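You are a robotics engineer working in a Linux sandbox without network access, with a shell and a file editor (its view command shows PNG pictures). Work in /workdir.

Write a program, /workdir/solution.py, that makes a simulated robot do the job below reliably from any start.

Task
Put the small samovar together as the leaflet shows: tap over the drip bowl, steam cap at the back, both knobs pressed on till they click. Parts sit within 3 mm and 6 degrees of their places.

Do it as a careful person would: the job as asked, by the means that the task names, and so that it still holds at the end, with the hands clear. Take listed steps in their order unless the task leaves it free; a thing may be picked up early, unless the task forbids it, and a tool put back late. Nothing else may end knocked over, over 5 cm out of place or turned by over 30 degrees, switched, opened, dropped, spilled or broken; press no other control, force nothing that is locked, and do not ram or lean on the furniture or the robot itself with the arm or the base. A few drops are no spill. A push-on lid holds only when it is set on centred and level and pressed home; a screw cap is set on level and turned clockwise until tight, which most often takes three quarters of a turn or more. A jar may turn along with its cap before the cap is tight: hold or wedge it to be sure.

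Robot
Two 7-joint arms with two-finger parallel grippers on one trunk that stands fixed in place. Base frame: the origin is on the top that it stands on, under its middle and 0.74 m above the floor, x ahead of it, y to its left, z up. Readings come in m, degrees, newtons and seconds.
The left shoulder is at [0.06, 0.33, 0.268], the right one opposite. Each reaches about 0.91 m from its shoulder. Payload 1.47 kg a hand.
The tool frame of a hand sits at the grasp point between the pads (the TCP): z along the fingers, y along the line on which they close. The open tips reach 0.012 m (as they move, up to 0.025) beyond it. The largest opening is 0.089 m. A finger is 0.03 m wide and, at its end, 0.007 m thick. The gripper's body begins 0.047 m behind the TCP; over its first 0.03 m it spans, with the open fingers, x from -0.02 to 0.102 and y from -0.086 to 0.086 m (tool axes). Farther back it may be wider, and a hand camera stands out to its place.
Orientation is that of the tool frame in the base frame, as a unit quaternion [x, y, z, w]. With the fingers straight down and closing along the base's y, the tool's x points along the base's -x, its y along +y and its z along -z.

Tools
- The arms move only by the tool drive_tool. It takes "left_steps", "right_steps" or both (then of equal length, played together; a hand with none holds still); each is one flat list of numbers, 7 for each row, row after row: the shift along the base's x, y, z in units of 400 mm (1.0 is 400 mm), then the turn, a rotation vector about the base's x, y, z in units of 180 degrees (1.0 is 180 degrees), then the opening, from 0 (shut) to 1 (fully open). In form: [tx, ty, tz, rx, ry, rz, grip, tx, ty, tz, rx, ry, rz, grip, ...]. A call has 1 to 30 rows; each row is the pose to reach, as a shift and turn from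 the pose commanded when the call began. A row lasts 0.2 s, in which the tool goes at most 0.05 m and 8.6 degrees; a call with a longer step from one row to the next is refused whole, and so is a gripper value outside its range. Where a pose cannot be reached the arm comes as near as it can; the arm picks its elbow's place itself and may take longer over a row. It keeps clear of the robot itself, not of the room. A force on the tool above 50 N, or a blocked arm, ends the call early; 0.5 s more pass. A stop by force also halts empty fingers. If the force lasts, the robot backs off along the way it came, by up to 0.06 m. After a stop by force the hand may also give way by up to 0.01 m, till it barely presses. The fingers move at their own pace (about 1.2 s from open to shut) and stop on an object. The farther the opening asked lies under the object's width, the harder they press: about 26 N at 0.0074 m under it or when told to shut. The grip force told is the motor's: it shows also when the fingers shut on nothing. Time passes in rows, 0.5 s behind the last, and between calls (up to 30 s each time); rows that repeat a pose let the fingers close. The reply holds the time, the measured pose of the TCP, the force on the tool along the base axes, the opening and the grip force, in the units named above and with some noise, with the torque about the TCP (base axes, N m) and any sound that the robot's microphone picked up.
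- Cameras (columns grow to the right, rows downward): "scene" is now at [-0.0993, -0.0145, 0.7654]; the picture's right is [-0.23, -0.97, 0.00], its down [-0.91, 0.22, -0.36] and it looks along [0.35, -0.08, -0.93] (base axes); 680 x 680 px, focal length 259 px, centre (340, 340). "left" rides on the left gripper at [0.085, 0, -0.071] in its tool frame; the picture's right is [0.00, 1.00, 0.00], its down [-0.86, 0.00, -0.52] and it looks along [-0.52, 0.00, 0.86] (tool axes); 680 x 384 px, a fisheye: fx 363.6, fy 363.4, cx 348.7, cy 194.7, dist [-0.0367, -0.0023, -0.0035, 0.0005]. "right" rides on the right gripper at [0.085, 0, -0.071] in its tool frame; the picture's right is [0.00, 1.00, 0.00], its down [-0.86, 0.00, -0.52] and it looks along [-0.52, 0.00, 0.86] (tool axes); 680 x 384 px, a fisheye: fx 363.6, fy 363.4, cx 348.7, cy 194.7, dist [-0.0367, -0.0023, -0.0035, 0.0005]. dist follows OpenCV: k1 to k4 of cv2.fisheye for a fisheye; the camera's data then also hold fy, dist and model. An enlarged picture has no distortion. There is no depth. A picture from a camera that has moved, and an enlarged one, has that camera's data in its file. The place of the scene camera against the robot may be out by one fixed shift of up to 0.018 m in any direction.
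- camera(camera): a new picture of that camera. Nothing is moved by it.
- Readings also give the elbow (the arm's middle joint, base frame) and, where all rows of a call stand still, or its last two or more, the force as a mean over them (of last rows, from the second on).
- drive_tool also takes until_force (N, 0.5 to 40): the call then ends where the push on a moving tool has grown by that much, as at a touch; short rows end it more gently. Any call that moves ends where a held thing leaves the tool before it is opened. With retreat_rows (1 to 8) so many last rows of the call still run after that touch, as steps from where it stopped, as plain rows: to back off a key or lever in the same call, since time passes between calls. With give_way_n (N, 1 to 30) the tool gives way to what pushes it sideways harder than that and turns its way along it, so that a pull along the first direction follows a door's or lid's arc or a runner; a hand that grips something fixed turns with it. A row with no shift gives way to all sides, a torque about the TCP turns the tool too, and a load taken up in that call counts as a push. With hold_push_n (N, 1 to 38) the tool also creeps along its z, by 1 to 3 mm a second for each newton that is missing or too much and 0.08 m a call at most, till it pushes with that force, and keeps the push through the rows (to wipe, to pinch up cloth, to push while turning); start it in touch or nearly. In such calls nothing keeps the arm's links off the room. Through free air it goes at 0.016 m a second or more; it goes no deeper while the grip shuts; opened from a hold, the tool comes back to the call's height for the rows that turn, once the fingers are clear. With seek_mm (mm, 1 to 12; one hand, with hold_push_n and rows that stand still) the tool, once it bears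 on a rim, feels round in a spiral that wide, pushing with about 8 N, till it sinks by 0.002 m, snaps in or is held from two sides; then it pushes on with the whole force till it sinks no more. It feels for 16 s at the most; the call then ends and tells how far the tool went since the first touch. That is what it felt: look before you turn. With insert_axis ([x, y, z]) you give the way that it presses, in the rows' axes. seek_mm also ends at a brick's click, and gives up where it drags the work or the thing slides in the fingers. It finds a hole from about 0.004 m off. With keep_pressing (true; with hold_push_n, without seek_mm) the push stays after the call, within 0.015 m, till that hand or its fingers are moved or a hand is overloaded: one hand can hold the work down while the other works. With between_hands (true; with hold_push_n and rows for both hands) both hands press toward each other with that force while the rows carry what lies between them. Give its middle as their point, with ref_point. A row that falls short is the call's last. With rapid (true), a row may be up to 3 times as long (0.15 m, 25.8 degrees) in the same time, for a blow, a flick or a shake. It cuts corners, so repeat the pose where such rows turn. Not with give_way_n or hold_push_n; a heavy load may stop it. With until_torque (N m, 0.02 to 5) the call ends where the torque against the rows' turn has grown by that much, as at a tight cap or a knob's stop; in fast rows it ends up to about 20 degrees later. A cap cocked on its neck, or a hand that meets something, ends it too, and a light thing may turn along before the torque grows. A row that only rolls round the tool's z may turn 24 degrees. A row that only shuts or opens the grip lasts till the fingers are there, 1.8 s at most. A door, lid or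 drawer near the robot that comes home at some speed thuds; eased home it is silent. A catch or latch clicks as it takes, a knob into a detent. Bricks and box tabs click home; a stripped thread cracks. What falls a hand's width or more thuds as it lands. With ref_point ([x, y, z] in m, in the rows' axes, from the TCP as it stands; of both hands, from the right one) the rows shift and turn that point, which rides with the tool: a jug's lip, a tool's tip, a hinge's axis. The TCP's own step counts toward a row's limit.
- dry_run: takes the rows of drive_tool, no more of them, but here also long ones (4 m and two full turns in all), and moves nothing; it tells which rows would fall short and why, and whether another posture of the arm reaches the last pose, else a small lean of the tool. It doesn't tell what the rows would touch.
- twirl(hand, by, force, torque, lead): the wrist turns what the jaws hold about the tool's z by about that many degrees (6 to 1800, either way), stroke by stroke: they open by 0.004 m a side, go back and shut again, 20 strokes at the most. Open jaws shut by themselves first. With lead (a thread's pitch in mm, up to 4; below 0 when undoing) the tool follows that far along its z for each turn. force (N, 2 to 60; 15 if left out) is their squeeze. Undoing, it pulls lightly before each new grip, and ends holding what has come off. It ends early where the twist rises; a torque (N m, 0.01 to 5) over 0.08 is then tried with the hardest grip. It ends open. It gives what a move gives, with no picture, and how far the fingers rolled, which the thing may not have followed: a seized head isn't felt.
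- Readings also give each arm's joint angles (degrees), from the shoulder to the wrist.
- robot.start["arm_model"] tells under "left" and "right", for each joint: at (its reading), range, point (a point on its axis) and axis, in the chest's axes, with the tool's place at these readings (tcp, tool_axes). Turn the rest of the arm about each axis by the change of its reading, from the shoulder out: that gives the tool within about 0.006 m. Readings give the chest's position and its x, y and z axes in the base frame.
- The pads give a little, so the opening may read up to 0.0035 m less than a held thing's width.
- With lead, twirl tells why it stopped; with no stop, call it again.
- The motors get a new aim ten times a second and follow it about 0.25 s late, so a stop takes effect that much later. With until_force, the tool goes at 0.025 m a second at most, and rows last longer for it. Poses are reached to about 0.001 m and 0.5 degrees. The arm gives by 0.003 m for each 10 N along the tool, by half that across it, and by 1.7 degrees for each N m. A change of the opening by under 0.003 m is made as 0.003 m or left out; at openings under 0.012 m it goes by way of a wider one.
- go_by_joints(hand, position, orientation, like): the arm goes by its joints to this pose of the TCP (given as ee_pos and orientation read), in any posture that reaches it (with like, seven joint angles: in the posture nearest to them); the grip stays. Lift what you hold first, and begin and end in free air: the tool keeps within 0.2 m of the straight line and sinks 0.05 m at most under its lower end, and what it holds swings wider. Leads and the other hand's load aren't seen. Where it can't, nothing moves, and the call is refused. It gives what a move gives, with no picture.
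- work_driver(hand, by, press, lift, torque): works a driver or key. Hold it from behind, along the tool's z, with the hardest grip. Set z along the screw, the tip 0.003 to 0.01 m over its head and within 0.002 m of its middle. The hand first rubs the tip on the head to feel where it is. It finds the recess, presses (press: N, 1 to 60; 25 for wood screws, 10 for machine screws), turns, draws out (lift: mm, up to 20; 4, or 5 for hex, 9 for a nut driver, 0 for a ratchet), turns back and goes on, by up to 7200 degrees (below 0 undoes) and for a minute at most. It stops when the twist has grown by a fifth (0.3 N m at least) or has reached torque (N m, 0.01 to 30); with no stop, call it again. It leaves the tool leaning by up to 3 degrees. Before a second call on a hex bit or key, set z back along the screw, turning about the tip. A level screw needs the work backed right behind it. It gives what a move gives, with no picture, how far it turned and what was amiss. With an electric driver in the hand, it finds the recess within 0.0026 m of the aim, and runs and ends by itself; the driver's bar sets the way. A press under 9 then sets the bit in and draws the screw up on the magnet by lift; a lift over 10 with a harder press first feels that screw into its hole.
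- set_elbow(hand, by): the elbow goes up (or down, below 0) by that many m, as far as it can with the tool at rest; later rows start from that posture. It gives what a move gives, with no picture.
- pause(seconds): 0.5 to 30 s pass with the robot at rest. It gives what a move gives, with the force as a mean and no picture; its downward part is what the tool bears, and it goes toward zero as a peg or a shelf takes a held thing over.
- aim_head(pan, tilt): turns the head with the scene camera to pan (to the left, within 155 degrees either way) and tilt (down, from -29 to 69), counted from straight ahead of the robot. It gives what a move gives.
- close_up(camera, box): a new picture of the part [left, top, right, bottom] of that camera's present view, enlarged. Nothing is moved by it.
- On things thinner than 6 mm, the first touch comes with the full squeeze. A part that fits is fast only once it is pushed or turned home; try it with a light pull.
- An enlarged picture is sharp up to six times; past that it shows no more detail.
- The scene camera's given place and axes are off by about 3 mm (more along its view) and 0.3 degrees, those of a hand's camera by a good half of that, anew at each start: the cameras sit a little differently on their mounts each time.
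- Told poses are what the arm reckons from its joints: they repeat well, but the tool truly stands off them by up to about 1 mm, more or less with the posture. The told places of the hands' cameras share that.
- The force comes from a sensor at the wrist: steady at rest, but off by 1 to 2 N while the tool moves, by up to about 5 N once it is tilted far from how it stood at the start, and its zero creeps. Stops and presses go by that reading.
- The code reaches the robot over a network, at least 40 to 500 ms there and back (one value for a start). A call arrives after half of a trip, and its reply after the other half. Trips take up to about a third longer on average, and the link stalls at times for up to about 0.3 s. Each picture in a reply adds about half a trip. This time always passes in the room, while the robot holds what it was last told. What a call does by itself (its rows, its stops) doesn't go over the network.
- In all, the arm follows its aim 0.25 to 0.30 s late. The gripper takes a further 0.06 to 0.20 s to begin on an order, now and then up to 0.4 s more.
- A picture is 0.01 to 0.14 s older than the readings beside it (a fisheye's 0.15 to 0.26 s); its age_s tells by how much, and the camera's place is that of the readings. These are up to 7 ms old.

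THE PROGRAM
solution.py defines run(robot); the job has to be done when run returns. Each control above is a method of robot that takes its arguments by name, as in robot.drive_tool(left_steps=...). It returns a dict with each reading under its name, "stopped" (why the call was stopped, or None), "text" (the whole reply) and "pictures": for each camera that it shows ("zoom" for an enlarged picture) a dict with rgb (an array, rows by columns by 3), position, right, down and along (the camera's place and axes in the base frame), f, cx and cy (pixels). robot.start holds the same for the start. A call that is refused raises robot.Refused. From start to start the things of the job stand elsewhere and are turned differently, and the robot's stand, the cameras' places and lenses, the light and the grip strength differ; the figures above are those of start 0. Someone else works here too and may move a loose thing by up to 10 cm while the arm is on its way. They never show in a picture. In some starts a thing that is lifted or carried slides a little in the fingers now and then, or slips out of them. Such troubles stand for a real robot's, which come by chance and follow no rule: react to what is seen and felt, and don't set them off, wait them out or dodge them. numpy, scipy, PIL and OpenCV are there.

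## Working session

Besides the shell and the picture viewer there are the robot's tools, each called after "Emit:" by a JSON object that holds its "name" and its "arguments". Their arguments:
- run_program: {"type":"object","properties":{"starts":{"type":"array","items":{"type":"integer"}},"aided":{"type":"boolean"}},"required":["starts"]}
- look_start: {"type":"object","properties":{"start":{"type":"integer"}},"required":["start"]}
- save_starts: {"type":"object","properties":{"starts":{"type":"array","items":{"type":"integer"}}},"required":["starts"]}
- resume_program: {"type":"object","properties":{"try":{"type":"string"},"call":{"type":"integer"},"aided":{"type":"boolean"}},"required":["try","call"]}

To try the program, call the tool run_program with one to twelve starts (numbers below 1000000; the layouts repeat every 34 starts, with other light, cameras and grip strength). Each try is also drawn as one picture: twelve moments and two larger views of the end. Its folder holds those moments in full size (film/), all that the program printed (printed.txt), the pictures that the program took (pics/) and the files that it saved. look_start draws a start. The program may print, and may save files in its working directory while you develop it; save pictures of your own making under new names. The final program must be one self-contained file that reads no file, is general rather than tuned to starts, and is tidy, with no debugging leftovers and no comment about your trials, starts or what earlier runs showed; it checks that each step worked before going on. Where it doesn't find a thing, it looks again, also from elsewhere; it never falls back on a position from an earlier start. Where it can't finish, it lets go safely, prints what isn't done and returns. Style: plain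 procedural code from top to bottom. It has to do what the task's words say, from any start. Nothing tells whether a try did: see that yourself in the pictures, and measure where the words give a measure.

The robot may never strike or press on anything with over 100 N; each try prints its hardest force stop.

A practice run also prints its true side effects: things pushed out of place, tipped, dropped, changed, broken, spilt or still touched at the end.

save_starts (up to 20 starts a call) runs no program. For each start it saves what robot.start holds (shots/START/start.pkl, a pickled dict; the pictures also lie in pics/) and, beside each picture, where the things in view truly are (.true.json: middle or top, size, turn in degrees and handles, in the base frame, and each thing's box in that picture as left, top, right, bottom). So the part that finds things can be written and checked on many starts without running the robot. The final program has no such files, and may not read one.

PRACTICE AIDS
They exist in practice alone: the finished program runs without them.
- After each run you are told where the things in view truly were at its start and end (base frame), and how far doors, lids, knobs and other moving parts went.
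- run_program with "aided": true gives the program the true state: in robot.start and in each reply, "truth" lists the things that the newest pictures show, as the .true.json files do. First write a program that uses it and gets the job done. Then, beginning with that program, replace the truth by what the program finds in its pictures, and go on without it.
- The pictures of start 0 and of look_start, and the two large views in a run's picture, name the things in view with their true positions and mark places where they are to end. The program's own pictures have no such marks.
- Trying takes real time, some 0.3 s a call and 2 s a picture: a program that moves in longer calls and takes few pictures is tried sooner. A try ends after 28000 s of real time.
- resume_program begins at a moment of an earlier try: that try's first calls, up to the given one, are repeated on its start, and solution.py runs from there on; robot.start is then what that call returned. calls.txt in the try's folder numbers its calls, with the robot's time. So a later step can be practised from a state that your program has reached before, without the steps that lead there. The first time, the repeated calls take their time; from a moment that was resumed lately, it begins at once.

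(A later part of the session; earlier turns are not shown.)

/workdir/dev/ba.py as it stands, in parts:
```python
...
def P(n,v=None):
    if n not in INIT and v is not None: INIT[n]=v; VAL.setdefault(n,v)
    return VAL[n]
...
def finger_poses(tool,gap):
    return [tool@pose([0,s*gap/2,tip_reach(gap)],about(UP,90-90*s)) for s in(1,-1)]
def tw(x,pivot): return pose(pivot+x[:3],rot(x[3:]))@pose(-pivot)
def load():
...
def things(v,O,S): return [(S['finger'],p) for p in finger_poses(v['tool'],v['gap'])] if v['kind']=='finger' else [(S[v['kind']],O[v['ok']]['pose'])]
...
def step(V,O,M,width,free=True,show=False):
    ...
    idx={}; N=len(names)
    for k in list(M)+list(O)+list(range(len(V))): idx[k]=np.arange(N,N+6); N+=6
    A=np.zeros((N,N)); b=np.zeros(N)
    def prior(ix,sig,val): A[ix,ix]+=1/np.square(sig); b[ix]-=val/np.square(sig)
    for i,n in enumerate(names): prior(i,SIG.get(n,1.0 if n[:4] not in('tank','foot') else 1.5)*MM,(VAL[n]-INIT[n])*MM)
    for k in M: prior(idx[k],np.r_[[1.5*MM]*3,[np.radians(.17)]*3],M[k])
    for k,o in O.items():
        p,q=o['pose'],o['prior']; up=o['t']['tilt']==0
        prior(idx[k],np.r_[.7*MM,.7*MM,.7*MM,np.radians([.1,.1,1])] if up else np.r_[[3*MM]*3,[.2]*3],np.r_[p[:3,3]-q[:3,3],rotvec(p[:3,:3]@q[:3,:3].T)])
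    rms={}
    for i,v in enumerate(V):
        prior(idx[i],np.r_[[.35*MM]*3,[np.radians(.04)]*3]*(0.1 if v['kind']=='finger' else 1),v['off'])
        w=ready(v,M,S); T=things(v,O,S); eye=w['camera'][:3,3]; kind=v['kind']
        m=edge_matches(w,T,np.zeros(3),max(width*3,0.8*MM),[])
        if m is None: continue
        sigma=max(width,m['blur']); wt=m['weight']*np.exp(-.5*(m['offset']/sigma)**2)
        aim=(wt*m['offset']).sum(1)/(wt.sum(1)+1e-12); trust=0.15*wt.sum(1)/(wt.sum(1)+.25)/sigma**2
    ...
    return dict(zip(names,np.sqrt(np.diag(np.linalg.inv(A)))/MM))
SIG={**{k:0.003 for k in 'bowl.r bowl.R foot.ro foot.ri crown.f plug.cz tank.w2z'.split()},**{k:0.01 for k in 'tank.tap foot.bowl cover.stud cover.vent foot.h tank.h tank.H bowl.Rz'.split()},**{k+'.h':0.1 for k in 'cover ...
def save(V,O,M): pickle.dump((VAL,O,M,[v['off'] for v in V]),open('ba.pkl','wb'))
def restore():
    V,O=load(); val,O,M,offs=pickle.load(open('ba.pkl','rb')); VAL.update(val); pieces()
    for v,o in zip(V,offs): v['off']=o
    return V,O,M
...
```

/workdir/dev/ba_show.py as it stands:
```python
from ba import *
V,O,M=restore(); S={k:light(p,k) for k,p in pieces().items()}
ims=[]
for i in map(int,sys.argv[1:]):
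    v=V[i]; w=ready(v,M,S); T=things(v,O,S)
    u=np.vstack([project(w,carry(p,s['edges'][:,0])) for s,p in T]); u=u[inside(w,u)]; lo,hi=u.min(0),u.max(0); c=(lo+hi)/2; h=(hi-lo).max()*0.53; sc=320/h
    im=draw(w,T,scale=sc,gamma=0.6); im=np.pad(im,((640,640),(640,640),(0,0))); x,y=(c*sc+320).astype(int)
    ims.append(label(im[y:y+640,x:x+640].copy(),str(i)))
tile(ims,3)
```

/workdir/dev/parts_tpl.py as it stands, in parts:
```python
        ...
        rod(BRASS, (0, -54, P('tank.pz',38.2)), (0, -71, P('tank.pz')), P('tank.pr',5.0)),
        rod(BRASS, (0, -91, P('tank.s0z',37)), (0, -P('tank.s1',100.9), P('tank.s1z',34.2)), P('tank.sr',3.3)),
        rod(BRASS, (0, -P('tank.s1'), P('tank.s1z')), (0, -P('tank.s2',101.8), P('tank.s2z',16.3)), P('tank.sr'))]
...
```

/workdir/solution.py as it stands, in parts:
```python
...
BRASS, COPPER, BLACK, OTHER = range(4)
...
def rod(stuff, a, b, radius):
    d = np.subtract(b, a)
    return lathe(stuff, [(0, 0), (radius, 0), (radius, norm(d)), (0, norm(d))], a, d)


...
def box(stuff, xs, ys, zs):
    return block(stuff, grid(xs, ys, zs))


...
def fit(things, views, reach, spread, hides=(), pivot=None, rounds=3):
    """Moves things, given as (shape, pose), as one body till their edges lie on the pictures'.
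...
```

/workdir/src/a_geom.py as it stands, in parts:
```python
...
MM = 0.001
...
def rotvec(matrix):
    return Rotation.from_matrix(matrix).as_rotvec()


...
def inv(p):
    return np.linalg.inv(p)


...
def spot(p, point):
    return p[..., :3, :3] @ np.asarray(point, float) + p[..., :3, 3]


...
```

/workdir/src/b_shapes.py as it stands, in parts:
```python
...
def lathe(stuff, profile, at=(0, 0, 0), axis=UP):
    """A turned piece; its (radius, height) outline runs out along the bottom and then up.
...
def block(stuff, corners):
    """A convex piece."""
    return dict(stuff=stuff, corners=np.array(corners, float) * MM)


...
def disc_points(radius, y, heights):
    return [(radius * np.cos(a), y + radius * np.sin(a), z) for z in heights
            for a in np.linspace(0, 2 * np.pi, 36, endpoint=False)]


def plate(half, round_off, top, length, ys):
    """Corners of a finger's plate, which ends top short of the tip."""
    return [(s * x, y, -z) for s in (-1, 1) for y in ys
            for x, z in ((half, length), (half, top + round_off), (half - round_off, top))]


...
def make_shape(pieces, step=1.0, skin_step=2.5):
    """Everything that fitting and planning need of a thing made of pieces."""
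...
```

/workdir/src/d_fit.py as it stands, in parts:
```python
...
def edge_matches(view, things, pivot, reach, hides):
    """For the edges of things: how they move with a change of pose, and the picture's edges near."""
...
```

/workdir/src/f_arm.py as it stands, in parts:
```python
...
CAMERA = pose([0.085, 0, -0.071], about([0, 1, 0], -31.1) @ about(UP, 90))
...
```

View /tmp/a.png

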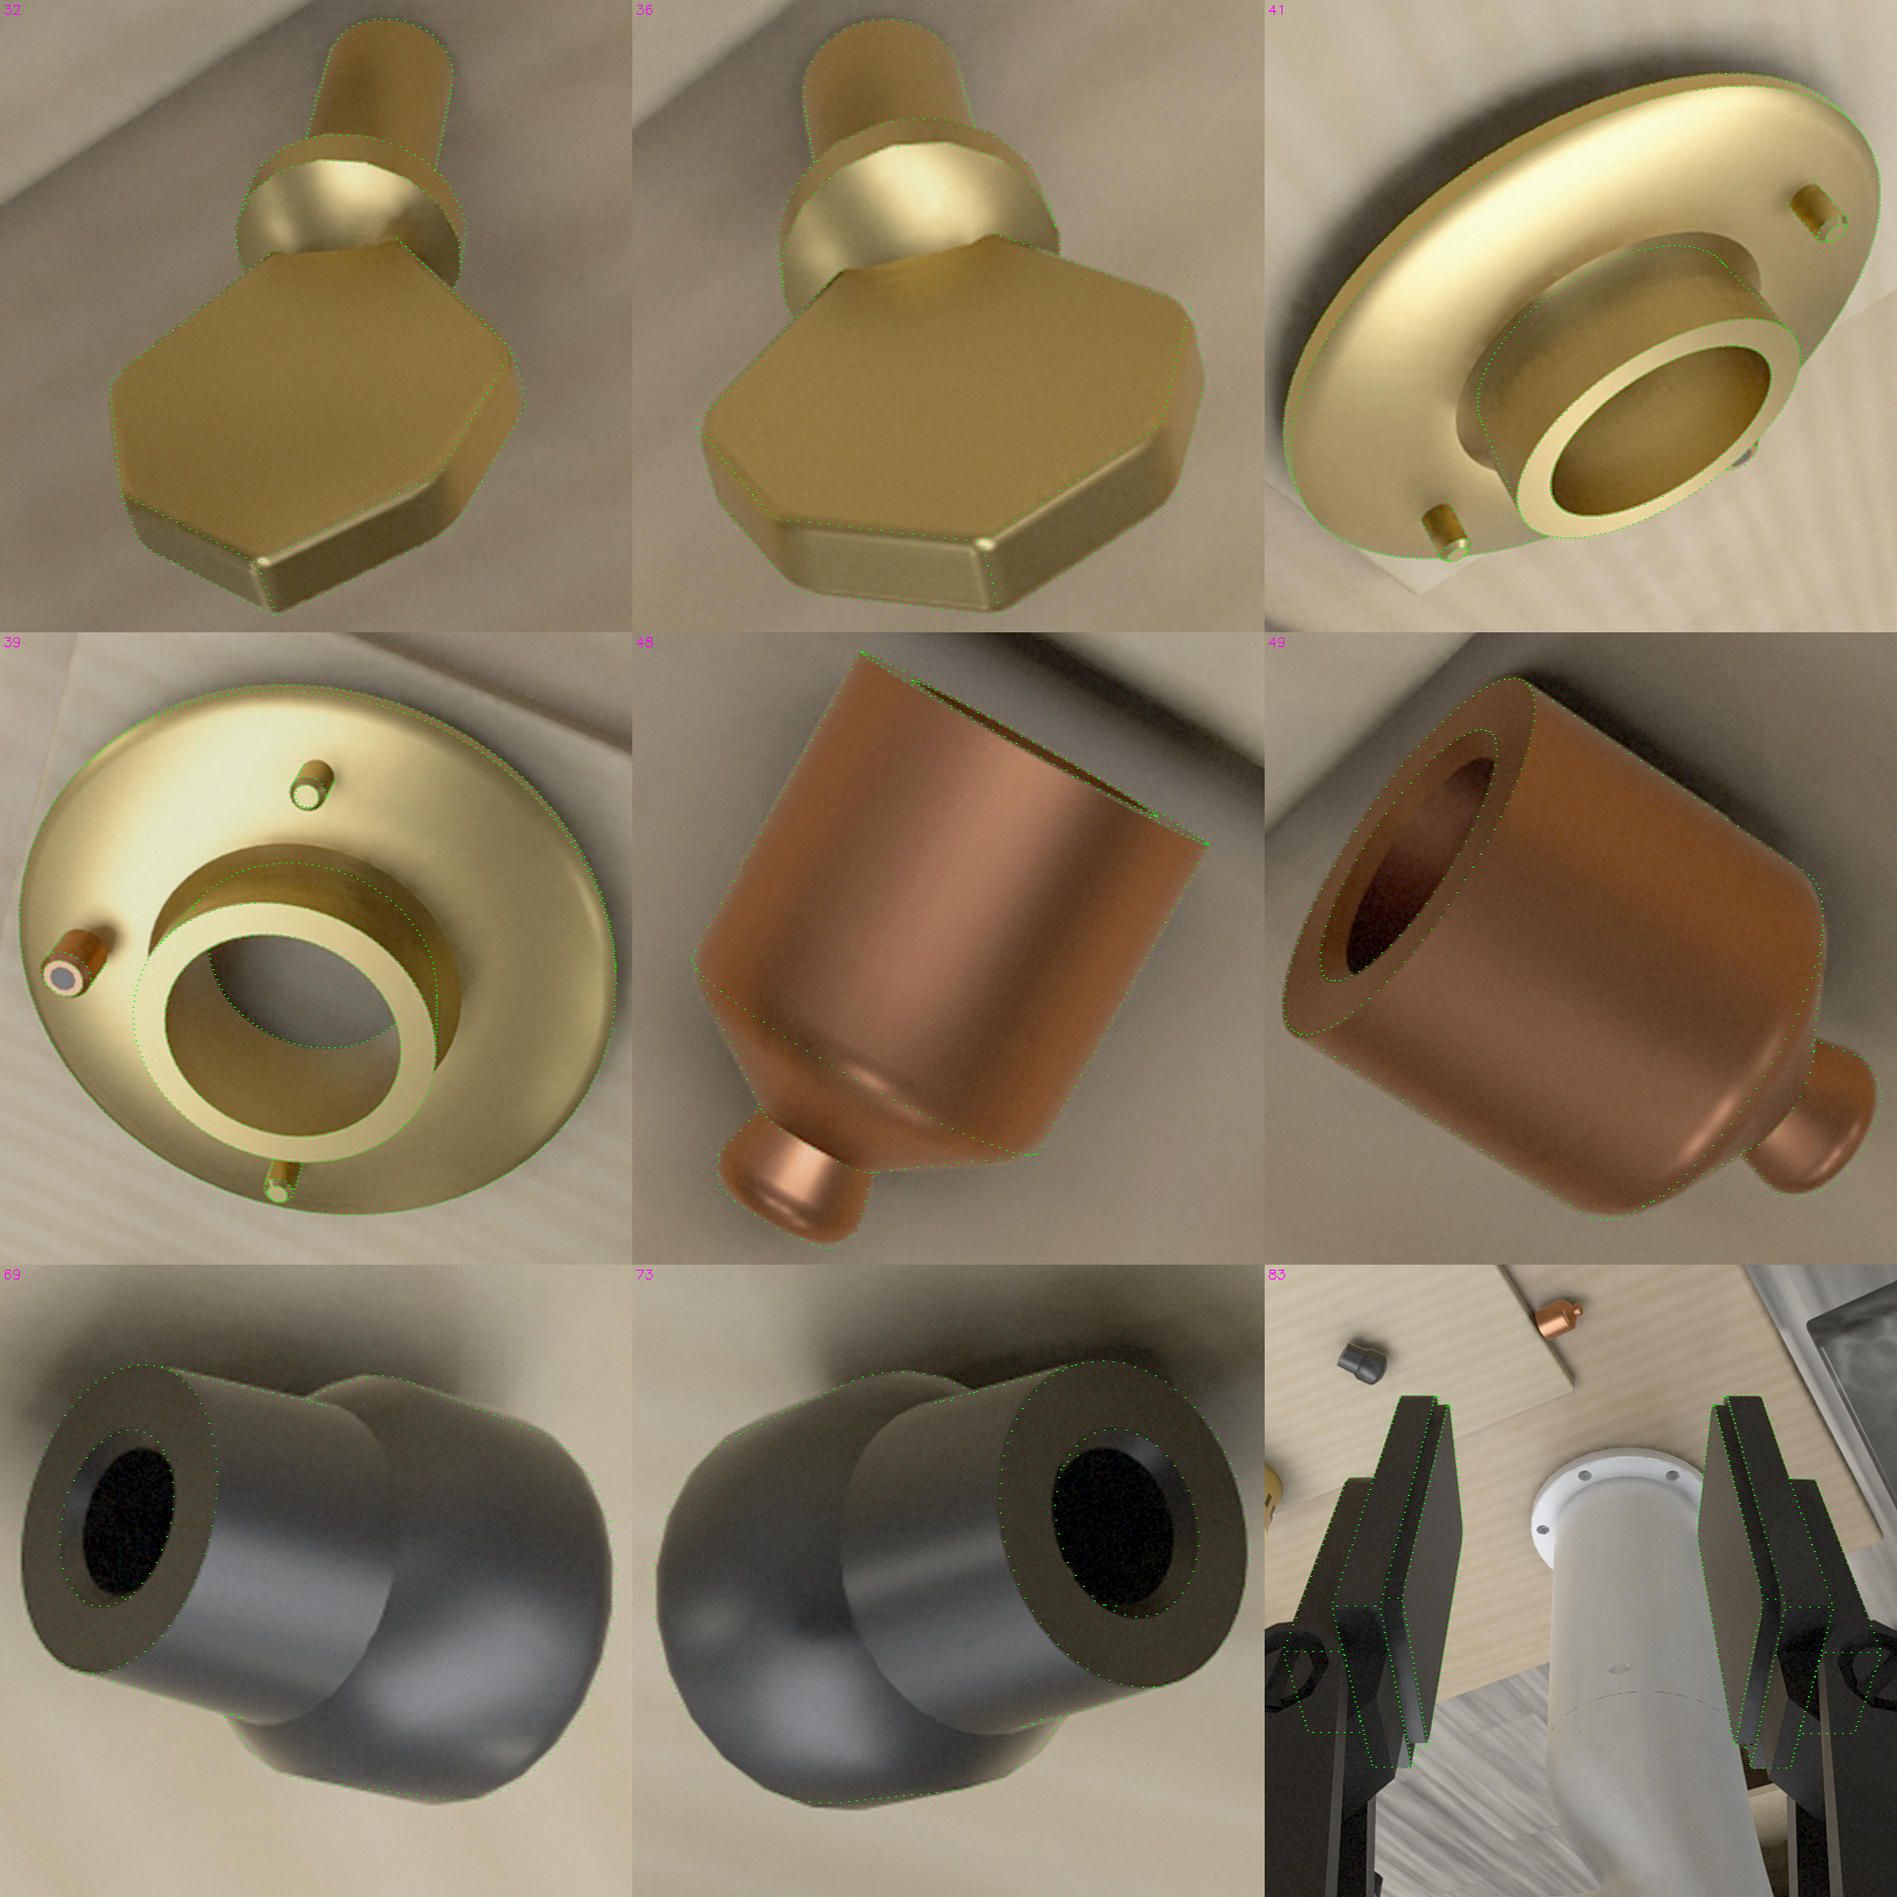

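```bash
cd /workdir && python3 - <<'E'
import re,pickle
val=pickle.load(open('dev/ba.pkl','rb'))[0]
t=open('dev/parts_tpl.py').read()
keep={'bowl.r':26.6,'bowl.R':27.8,'bowl.Rz':29.2,'bowl.h':30.2,'foot.rz':11,'cover.c':30,'cover.h':28.5,'cap.i':5.3,'knob.i':3.15,'knob.iz':0.9,'tank.s0z':37,'tank.w2':76}
t=re.sub(r"P\('([\w.]+)',([\d.]+)\)",lambda m:f"P('{m[1]}',{keep.get(m[1],round(val[m[1]],1))})",t)
t=t.replace("(P('cover.c',30), P('cover.z1')), (P('cover.o',27.0), P('cover.h',28.5))","(P('cover.c',30), P('cover.z1')), (P('cover.o',27.0), P('cover.cz',12)), (P('cover.o'), P('cover.h',28.5))")
open('dev/parts_tpl.py','w').write(t)
s=open('dev/ba.py').read()
s=s.replace("'bowl.r bowl.R foot.ro","'bowl.r bowl.R foot.rz tank.s0z foot.ro")
s=s.replace("np.r_[.7*MM,.7*MM,.7*MM,","np.r_[.7*MM,.7*MM,(.15 if o['kind']=='bowl' else .6)*MM,")
open('dev/ba.py','w').write(s)
E
cd dev && time python3 ba.py | tail -22 && python3 ba_show.py 41 39 17 19 14 1
```

```text
0.0002 {'foot': (0.23, 0.66), 'tank': (0.23, 0.68), 'bowl': (0.1, 0.74), 'grate': (0.11, 0.73), 'finger': (0.11, 0.63), 'plug': (0.09, 0.72), 'cover': (0.1, 0.68), 'cap': (0.08, 0.74), 'crown': (0.07, 0.75), 'damper': (0.09, 0.74), 'knob': (0.09, 0.73)}
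[('foot', [-0.4, -0.8, -0.7]), ('tank', [-0.7, 0.1, -0.5]), ('bowl', [0.1, -0.2, 0.4]), ('grate', [0.3, 0.3, -0.1]), ('plug', [-0.2, 0.3, -0.7]), ('cover', [0.1, -0.2, -0.5]), ('crown', [-0.5, -0.5, -0.8]), ('damper', [-0.8, 0.3, -0.5]), ('foot', [-0.0, -0.0, -0.5]), ('tank', [1.3, 0.1, -0.1]), ('bowl', [0.3, 0.2, 0.4]), ('grate', [0.2, -0.3, 0.1]), ('plug', [-0.0, -0.1, -0.7]), ('cover', [-0.1, 0.3, -0.1]), ('cap', [-0.2, 0.1, -0.6]), ('crown', [-0.2, 0.1, -0.6]), ('damper', [-0.4, -0.1, -0.2])]
('009_start11', 'left') [ 0.61 -1.2   1.22] [0.17 0.1  0.04]
('009_start11', 'right') [-0.7  -0.64  0.75] [-0.07 -0.13 -0.1 ]
('009_start5', 'left') [ 2.17 -0.24 -2.37] [ 0.13 -0.   -0.01]
('009_start5', 'right') [ 3.01  0.78 -6.  ] [-0.15  0.05  0.11]
view off [0.1599 0.1926 0.1501]

tank: tap=84.00(0.0) 
foot: bowl=95.99(0.0) 
cover: stud=43.00(0.0) vent=43.00(0.0) 
foot: R=70.50(0.0) z0=1.61(0.2) z1=7.80(0.1) r=32.57(0.0) a=49.81(0.0) az=11.55(0.2) n=31.18(0.1) nz=18.29(0.2) lz=52.46(0.8) l=33.02(0.0) h=60.00(0.0) i=26.87(0.0) fz=34.37(0.2) ro=21.40(0.0) rz=11.00(0.0) ri=18.60(0.0) 
grate: R=24.71(0.0) z=4.86(0.1) s=3.88(0.0) sz=20.00(1.0) k=7.39(0.0) kz=21.85(0.1) tz=31.60(0.4) t=6.86(0.0) h=33.47(0.1) 
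bowl: a=17.75(0.1) b=17.47(0.7) bz=6.93(0.6) c=25.57(0.1) cz=15.18(0.2) R=27.80(0.0) Rz=29.20(0.0) r=26.60(0.0) h=30.18(0.0) d=24.06(0.3) dz=16.97(1.0) f=15.39(0.0) fz=3.50(0.1) 
tank: a=52.23(0.2) az=31.14(0.5) b=57.88(0.1) bz=54.89(0.7) c=58.15(0.1) cz=82.99(0.9) e=54.99(0.0) h=112.00(0.0) r=50.76(0.0) g=53.00(1.5) f=49.03(0.1) fz=32.25(0.3) o=19.43(0.0) H=160.00(0.0) i=17.48(0.0) t0=23.08(1.1) t1=3.86(0.8) t2=9.13(0.2) t2z=32.01(0.8) t3=9.58(0.2) t3z=38.41(1.5) t4=10.02(0.1) th=54.09(0.1) t5=6.04(0.1) pz=38.18(0.4) pr=5.00(0.1) s0z=37.00(0.0) s1=100.99(0.2) s1z=34.48(0.4) sr=3.35(0.1) s2=101.89(0.2) s2z=16.32(0.5) hx=75.94(0.0) hy=13.94(0.1) hz=97.11(0.1) hr=5.56(0.0) wy=15.94(0.0) w0z=81.03(0.2) w1=73.36(0.2) w1z=86.08(0.2) w2=75.32(0.1) w2z=100.00(0.0) wr=2.22(0.0) 
plug: a=3.82(0.5) s=4.92(0.0) sz=1.54(0.2) cz=20.50(0.0) c=7.88(0.0) dz=23.45(0.1) e=4.00(1.0) ez=26.00(1.0) t=2.27(0.0) b0=3.77(0.6) b0z=24.72(0.8) b1=13.37(0.0) b1z=37.63(0.1) b2=9.92(0.1) b2z=47.86(0.1) h=54.01(0.1) 
cover: i=21.10(0.0) z0=6.18(0.1) R=56.88(0.0) z1=9.26(0.1) c=30.00(1.0) o=26.96(0.0) cz=8.73(0.1) h=28.27(0.1) v=4.92(0.0) vz=20.03(0.1) w=3.74(0.1) vh=21.26(0.1) s=2.93(0.0) sz=19.20(0.2) t=1.91(0.0) sh=20.27(0.1) 
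cap: i=5.30(0.2) iz=0.77(0.1) c=6.26(0.3) R=8.88(0.0) z=15.62(0.1) n=2.88(0.1) nz=20.03(0.1) k=3.51(0.0) kz=22.73(0.2) t=3.13(0.0) h=23.71(0.1) 
knob: i=3.34(0.2) iz=1.16(0.6) c=3.98(0.0) a=6.94(0.0) b=7.40(0.0) bz=9.92(0.1) d=9.54(0.0) dz=13.54(0.1) e=8.98(0.0) ez=22.41(0.0) f=4.94(0.2) fz=24.79(0.1) h=25.03(0.1) 
crown: a=20.84(0.0) b=26.03(0.0) c=24.69(0.1) cz=13.19(0.8) d=26.52(0.2) dz=30.24(0.7) R=29.53(0.0) h=39.80(0.1) r=26.95(0.0) e=23.44(0.2) ez=27.86(0.9) f=21.70(0.0) fz=12.82(0.1) i=20.78(0.0) 
damper: a=14.54(0.2) b=15.60(0.1) z0=8.09(0.1) R=19.87(0.0) z1=10.11(0.1) s=3.96(0.1) sz=15.09(0.2) kz=23.67(0.5) c=5.29(0.6) k=8.83(0.0) cz=26.91(0.1) tz=37.87(0.1) t=7.17(0.0) h=39.87(0.1) 
finger: px=14.58(0.0) pr=1.90(0.1) pz=1.12(0.1) y0=0.01(0.0) y1=1.80(0.0) mx=15.95(0.0) mr=2.15(0.3) mz=0.48(0.3) y2=6.92(0.0) bx=8.11(0.1) y3=13.73(0.0) bz=11.90(0.1) 
real	1m48.651s
user	2m17.887s
sys	0m1.010s
```

View /tmp/a.png

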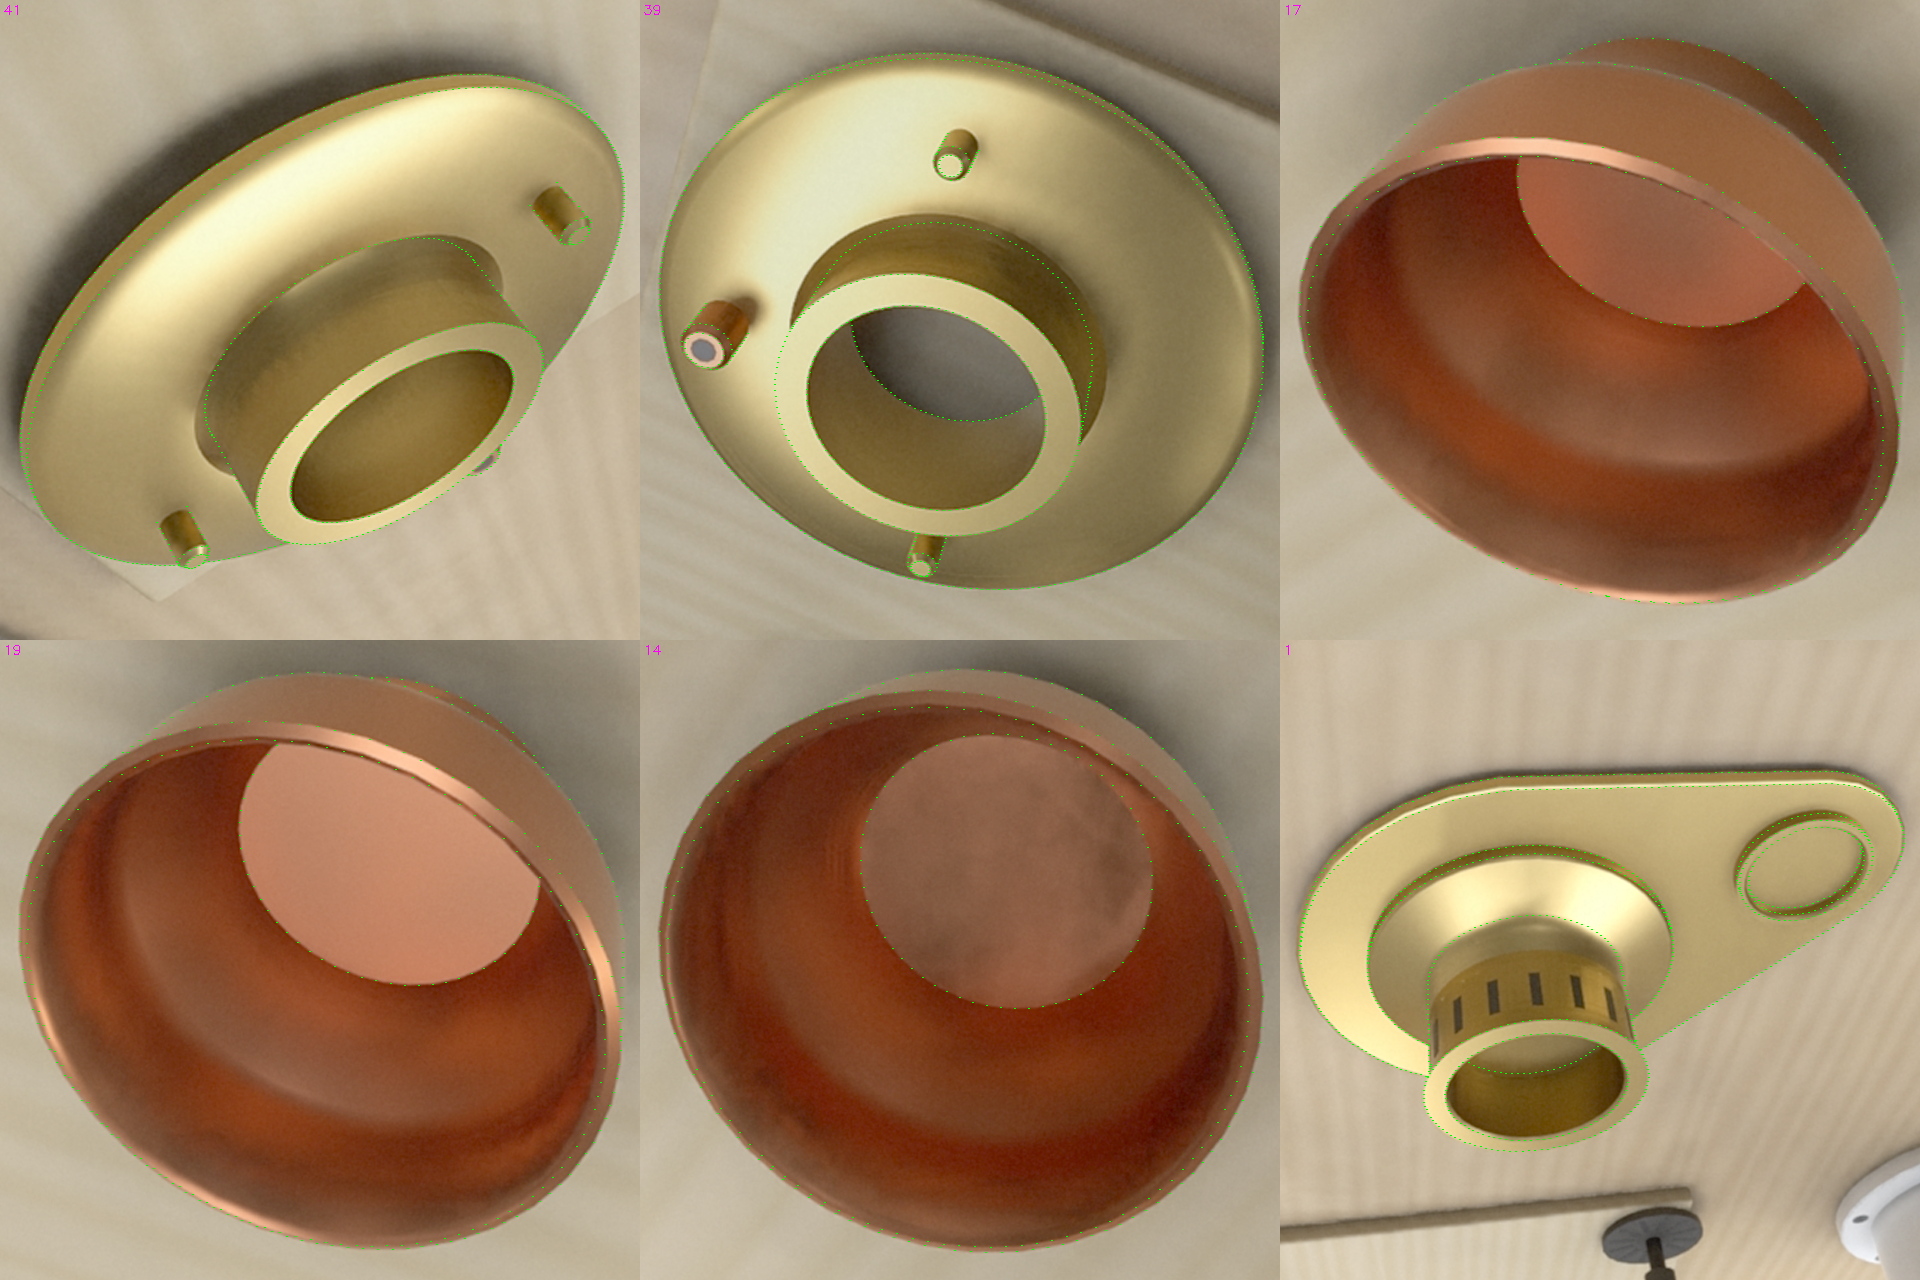

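```bash
cd /workdir && cat > src/c_parts.py <<'E'
TAP, BOWL_AT, STUD = 84, 96, 43
PIECES = {
    'foot': [
        block(BRASS, disc_points(70.6, 0, (1.6, 7.6)) + disc_points(32.6, -BOWL_AT, (1.6, 7.6))),
        lathe(BRASS, [(51, 7.6), (49.8, 7.6), (49.8, 11.6), (31.2, 18.3), (31.2, 52.5), (33, 60),
                      (26.9, 60), (26.9, 34.3), (0, 34.3)]),
        lathe(BRASS, [(23, 7.6), (21.4, 7.6), (21.4, 11), (18.6, 11), (18.6, 7.6), (17, 7.6)],
              (0, -BOWL_AT, 0))],
    'grate': [
        lathe(BLACK, [(0, 0), (24.7, 0), (24.7, 4.85), (3.9, 4.85), (3.9, 20), (7.4, 21.85),
                      (7.4, 31.6), (6.85, 33.5), (0, 33.5)])],
    'bowl': [
        lathe(COPPER, [(0, 0), (17.7, 0), (17.5, 7), (25.6, 15.2), (27.8, 29.2), (26.6, 30.2),
                       (24, 17), (15.4, 3.5), (0, 3.5)])],
    'tank': [
        lathe([BRASS] * 9 + [OTHER] * 3 + [COPPER] * 3,
              [(17, 0), (24.5, 0), (26, 1.5), (26, 11), (36, 11), (52.3, 31.2), (57.9, 55), (58.1, 83),
               (55, 112), (50.75, 112), (53, 65), (49, 32.2), (19.45, 32.2), (19.45, 160),
               (17.5, 160), (17, 0)]),
        lathe(BRASS, [(0, 23), (3.9, 23), (9.1, 32), (10, 54.1), (6.05, 54.1), (6.05, 33), (0, 33)],
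              (0, -TAP, 0)),
        rod(BRASS, (0, -56, 38.2), (0, -75, 38.2), 5),
        rod(BRASS, (0, -93, 37), (0, -101, 34.5), 3.35),
        rod(BRASS, (0, -101, 34.5), (0, -101.9, 16.3), 3.35)]
    + [rod(OTHER, (s * 75.95, -14, 97.1), (s * 75.95, 14, 97.1), 5.55) for s in (-1, 1)]
    + [rod(BRASS, (s * a, y, p), (s * b, y, q), 2.2) for s in (-1, 1) for y in (-16, 16)
       for a, p, b, q in ((57, 81, 73.4, 86), (73.4, 86, 75.5, 100))],
    'plug': [
        lathe(BRASS, [(0, 0), (3.8, 0), (4.9, 1.5), (4.9, 20.5), (7.9, 20.5), (7.9, 23.45), (4, 26),
                      (0, 26)]),
        block(BRASS, [(s * x, y, z) for s in (-1, 1) for y in (-2.27, 2.27)
                      for x, z in ((3.8, 24.7), (13.4, 37.6), (9.9, 47.9), (0, 54))])],
    'cover': [
        lathe(BRASS, [(21.1, 0), (48.5, 0), (50, 1.5), (50, 6.2), (56.9, 6.2), (56.9, 9.25),
                      (29.7, 9.25), (27, 13), (27, 28.3), (21.1, 28.3), (21.1, 0)]),
        lathe(COPPER, [(4.9, 9), (4.9, 20), (3.75, 21.25), (0, 21.25)], (0, STUD, 0))]
    + [lathe(BRASS, [(2.95, 9), (2.95, 19.2), (1.9, 20.25), (0, 20.25)], (s * STUD, 0, 0))
       for s in (-1, 1)],
    'cap': [
        lathe(COPPER, [(0, 12), (5.3, 12), (5.3, 1), (6.25, 0), (8.9, 0), (8.9, 15.6), (2.9, 20),
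                       (3.5, 22.7), (3, 23.7), (0, 23.7)])],
    'knob': [
        lathe(BLACK, [(0, 11), (3.2, 11), (3.2, 0.8), (4, 0), (6.95, 0), (7.4, 9.9), (9.55, 13.55),
                      (9, 22.4), (5, 24.8), (0, 25)])],
    'crown': [
        lathe(BRASS, [(20.8, 0), (26, 0), (24.7, 13.2), (26.5, 30.2), (29.55, 39.8), (26.95, 39.8),
                      (23.45, 28), (21.7, 12.8), (20.8, 12.8), (20.8, 0)])],
    'damper': [
        lathe([COPPER] * 7 + [BLACK] * 5,
              [(0, 0), (14.5, 0), (15.6, 1), (15.6, 8.1), (19.85, 8.1), (19.85, 10.1), (3.95, 15.1),
               (3.95, 23.7), (5.3, 23.7), (8.85, 26.9), (8.85, 37.85), (7.15, 39.9), (0, 39.9)])],
    'finger': [
        block(OTHER, plate(14.6, 1.9, 1.1, 38, (0, 1.8))),
        block(OTHER, plate(15.95, 2.15, 0.5, 40, (1.8, 6.9))),
        box(OTHER, (-8.1, 8.1), (6.9, 13.7), (-40, -11.9))],
}
EDGE_STEP = {'foot': 3.0, 'tank': 2.5, 'cover': 2.0, 'bowl': 1.5, 'crown': 1.5, 'grate': 1.2}
SHAPES = {kind: make_shape(pieces, EDGE_STEP.get(kind, 0.8)) for kind, pieces in PIECES.items()}
E
cd dev && cat > t3.py <<'E'
from ba import *
V,O,M=restore()
for mk in M:
  print(mk,(M[mk][:3]*1e3).round(2),np.degrees(M[mk][3:]).round(2))
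  for sel in ([0],[1],[2],[3],[0,3],[0,1,2,3]):
    F=[v for v in V if v['mk']==mk and v['kind']=='finger']; F=[F[i] for i in sel]
    # all views into tool frame; joint fit by stacking
    x=np.eye(4); tot=np.zeros(6)
    import lib
    def em(view,things,pivot,reach,hides): return edge_matches(view,[(SHAPES['finger'],things[0][1]@p) for p in finger_poses(np.eye(4),view['gap'])],pivot,reach,hides)
    vs=[dict(v,camera=inv(v['tool'])@v['told'],image=v['image'].astype(np.float32)) for v in F]
    old=lib.edge_matches; lib.edge_matches=em
    m,q=lib.fit([(SHAPES['finger'],np.eye(4))],vs,0.006,[.002]*3+[.17]*3,pivot=CAMERA[:3,3],rounds=5); lib.edge_matches=old
    mi=inv(m); print('   ',sel,((spot(mi,CAMERA[:3,3])-CAMERA[:3,3])*1e3).round(2),np.degrees(rotvec(mi[:3,:3])).round(2),round(q,2),'err at tcp',((spot(mi,[0,0,.02])-spot(tw(M[mk],CAMERA[:3,3]),[0,0,.02]))*1e3).round(2))
E
python3 t3.py
```

```text
('009_start11', 'left') [ 0.61 -1.2   1.22] [0.17 0.1  0.04]
    [0] [ 0.46 -1.38  1.12] [0.05 0.2  0.02] 0.73 err at tcp [0.01 0.05 0.05]
    [1] [ 0.43 -1.38  0.84] [ 0.09  0.28 -0.02] 0.74 err at tcp [ 0.11  0.03 -0.11]
    [2] [ 0.33 -1.38  1.13] [ 0.11  0.24 -0.03] 0.79 err at tcp [-0.06  0.02  0.12]
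    [3] [ 0.32 -1.32  1.03] [ 0.12  0.19 -0.01] 0.83 err at tcp [-0.14  0.04 -0.05]
    [0, 3] [ 0.37 -1.28  0.98] [0.1  0.24 0.03] 0.77 err at tcp [-0.01  0.04 -0.03]
    [0, 1, 2, 3] [ 0.2  -1.31  0.73] [0.12 0.41 0.  ] 0.77 err at tcp [ 0.09  0.03 -0.03]
('009_start11', 'right') [-0.7  -0.64  0.75] [-0.07 -0.13 -0.1 ]
    [0] [-1.04 -0.54  0.68] [ 0.02  0.1  -0.06] 0.72 err at tcp [ 0.02 -0.1   0.28]
    [1] [-1.01 -0.5   0.5 ] [ 0.    0.14 -0.03] 0.76 err at tcp [ 0.12 -0.07  0.16]
    [2] [-1.16 -0.57  0.78] [-0.03  0.11 -0.08] 0.79 err at tcp [-0.09 -0.02  0.39]
    [3] [-1.1  -0.58  0.64] [-0.03  0.08 -0.06] 0.85 err at tcp [-0.06 -0.06  0.2 ]
    [0, 3] [-1.03 -0.55  0.63] [-0.02  0.07 -0.05] 0.78 err at tcp [-0.01 -0.06  0.19]
    [0, 1, 2, 3] [-1.12 -0.55  0.54] [-0.02  0.16 -0.05] 0.78 err at tcp [ 0.04 -0.06  0.23]
('009_start5', 'left') [ 2.17 -0.24 -2.37] [ 0.13 -0.   -0.01]
    [0] [ 2.15 -0.45 -2.27] [ 0.17  0.01 -0.12] 0.7 err at tcp [-0.   -0.11  0.11]
    [1] [ 2.07 -0.23 -2.99] [0.14 0.19 0.01] 0.74 err at tcp [ 0.22 -0.02 -0.33]
    [2] [ 1.75 -0.24 -2.7 ] [ 0.12  0.19 -0.01] 0.77 err at tcp [-0.11  0.02 -0.04]
    [3] [ 1.88 -0.19 -2.63] [0.12 0.09 0.01] 0.81 err at tcp [-0.14  0.05 -0.12]
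    [0, 3] [ 2.04 -0.09 -2.69] [0.16 0.07 0.05] 0.76 err at tcp [-0.01  0.02 -0.2 ]
    [0, 1, 2, 3] [ 1.91 -0.11 -2.89] [0.17 0.2  0.04] 0.76 err at tcp [ 0.08  0.01 -0.21]
('009_start5', 'right') [ 3.01  0.78 -6.  ] [-0.15  0.05  0.11]
    [0] [ 2.95  0.72 -3.3 ] [-0.11  0.1   0.07] 0.61 err at tcp [ 0.01 -0.07  2.77]
    [1] [ 3.17  0.81 -1.78] [-0.09  0.08  0.08] 0.6 err at tcp [ 0.2  -0.03  4.26]
    [2] [ 2.85  0.97 -0.64] [-0.09  0.13  0.12] 0.62 err at tcp [-0.04  0.08  5.48]
    [3] [ 2.85  0.77 -2.06] [-0.11  0.01  0.08] 0.62 err at tcp [-0.23 -0.03  3.87]
    [0, 3] [ 2.97  0.76 -3.26] [-0.15  0.04  0.11] 0.64 err at tcp [-0.06 -0.03  2.72]
    [0, 1, 2, 3] [ 2.95  0.82 -3.38] [-0.17  0.13  0.14] 0.61 err at tcp [0.07 0.02 2.75]
```

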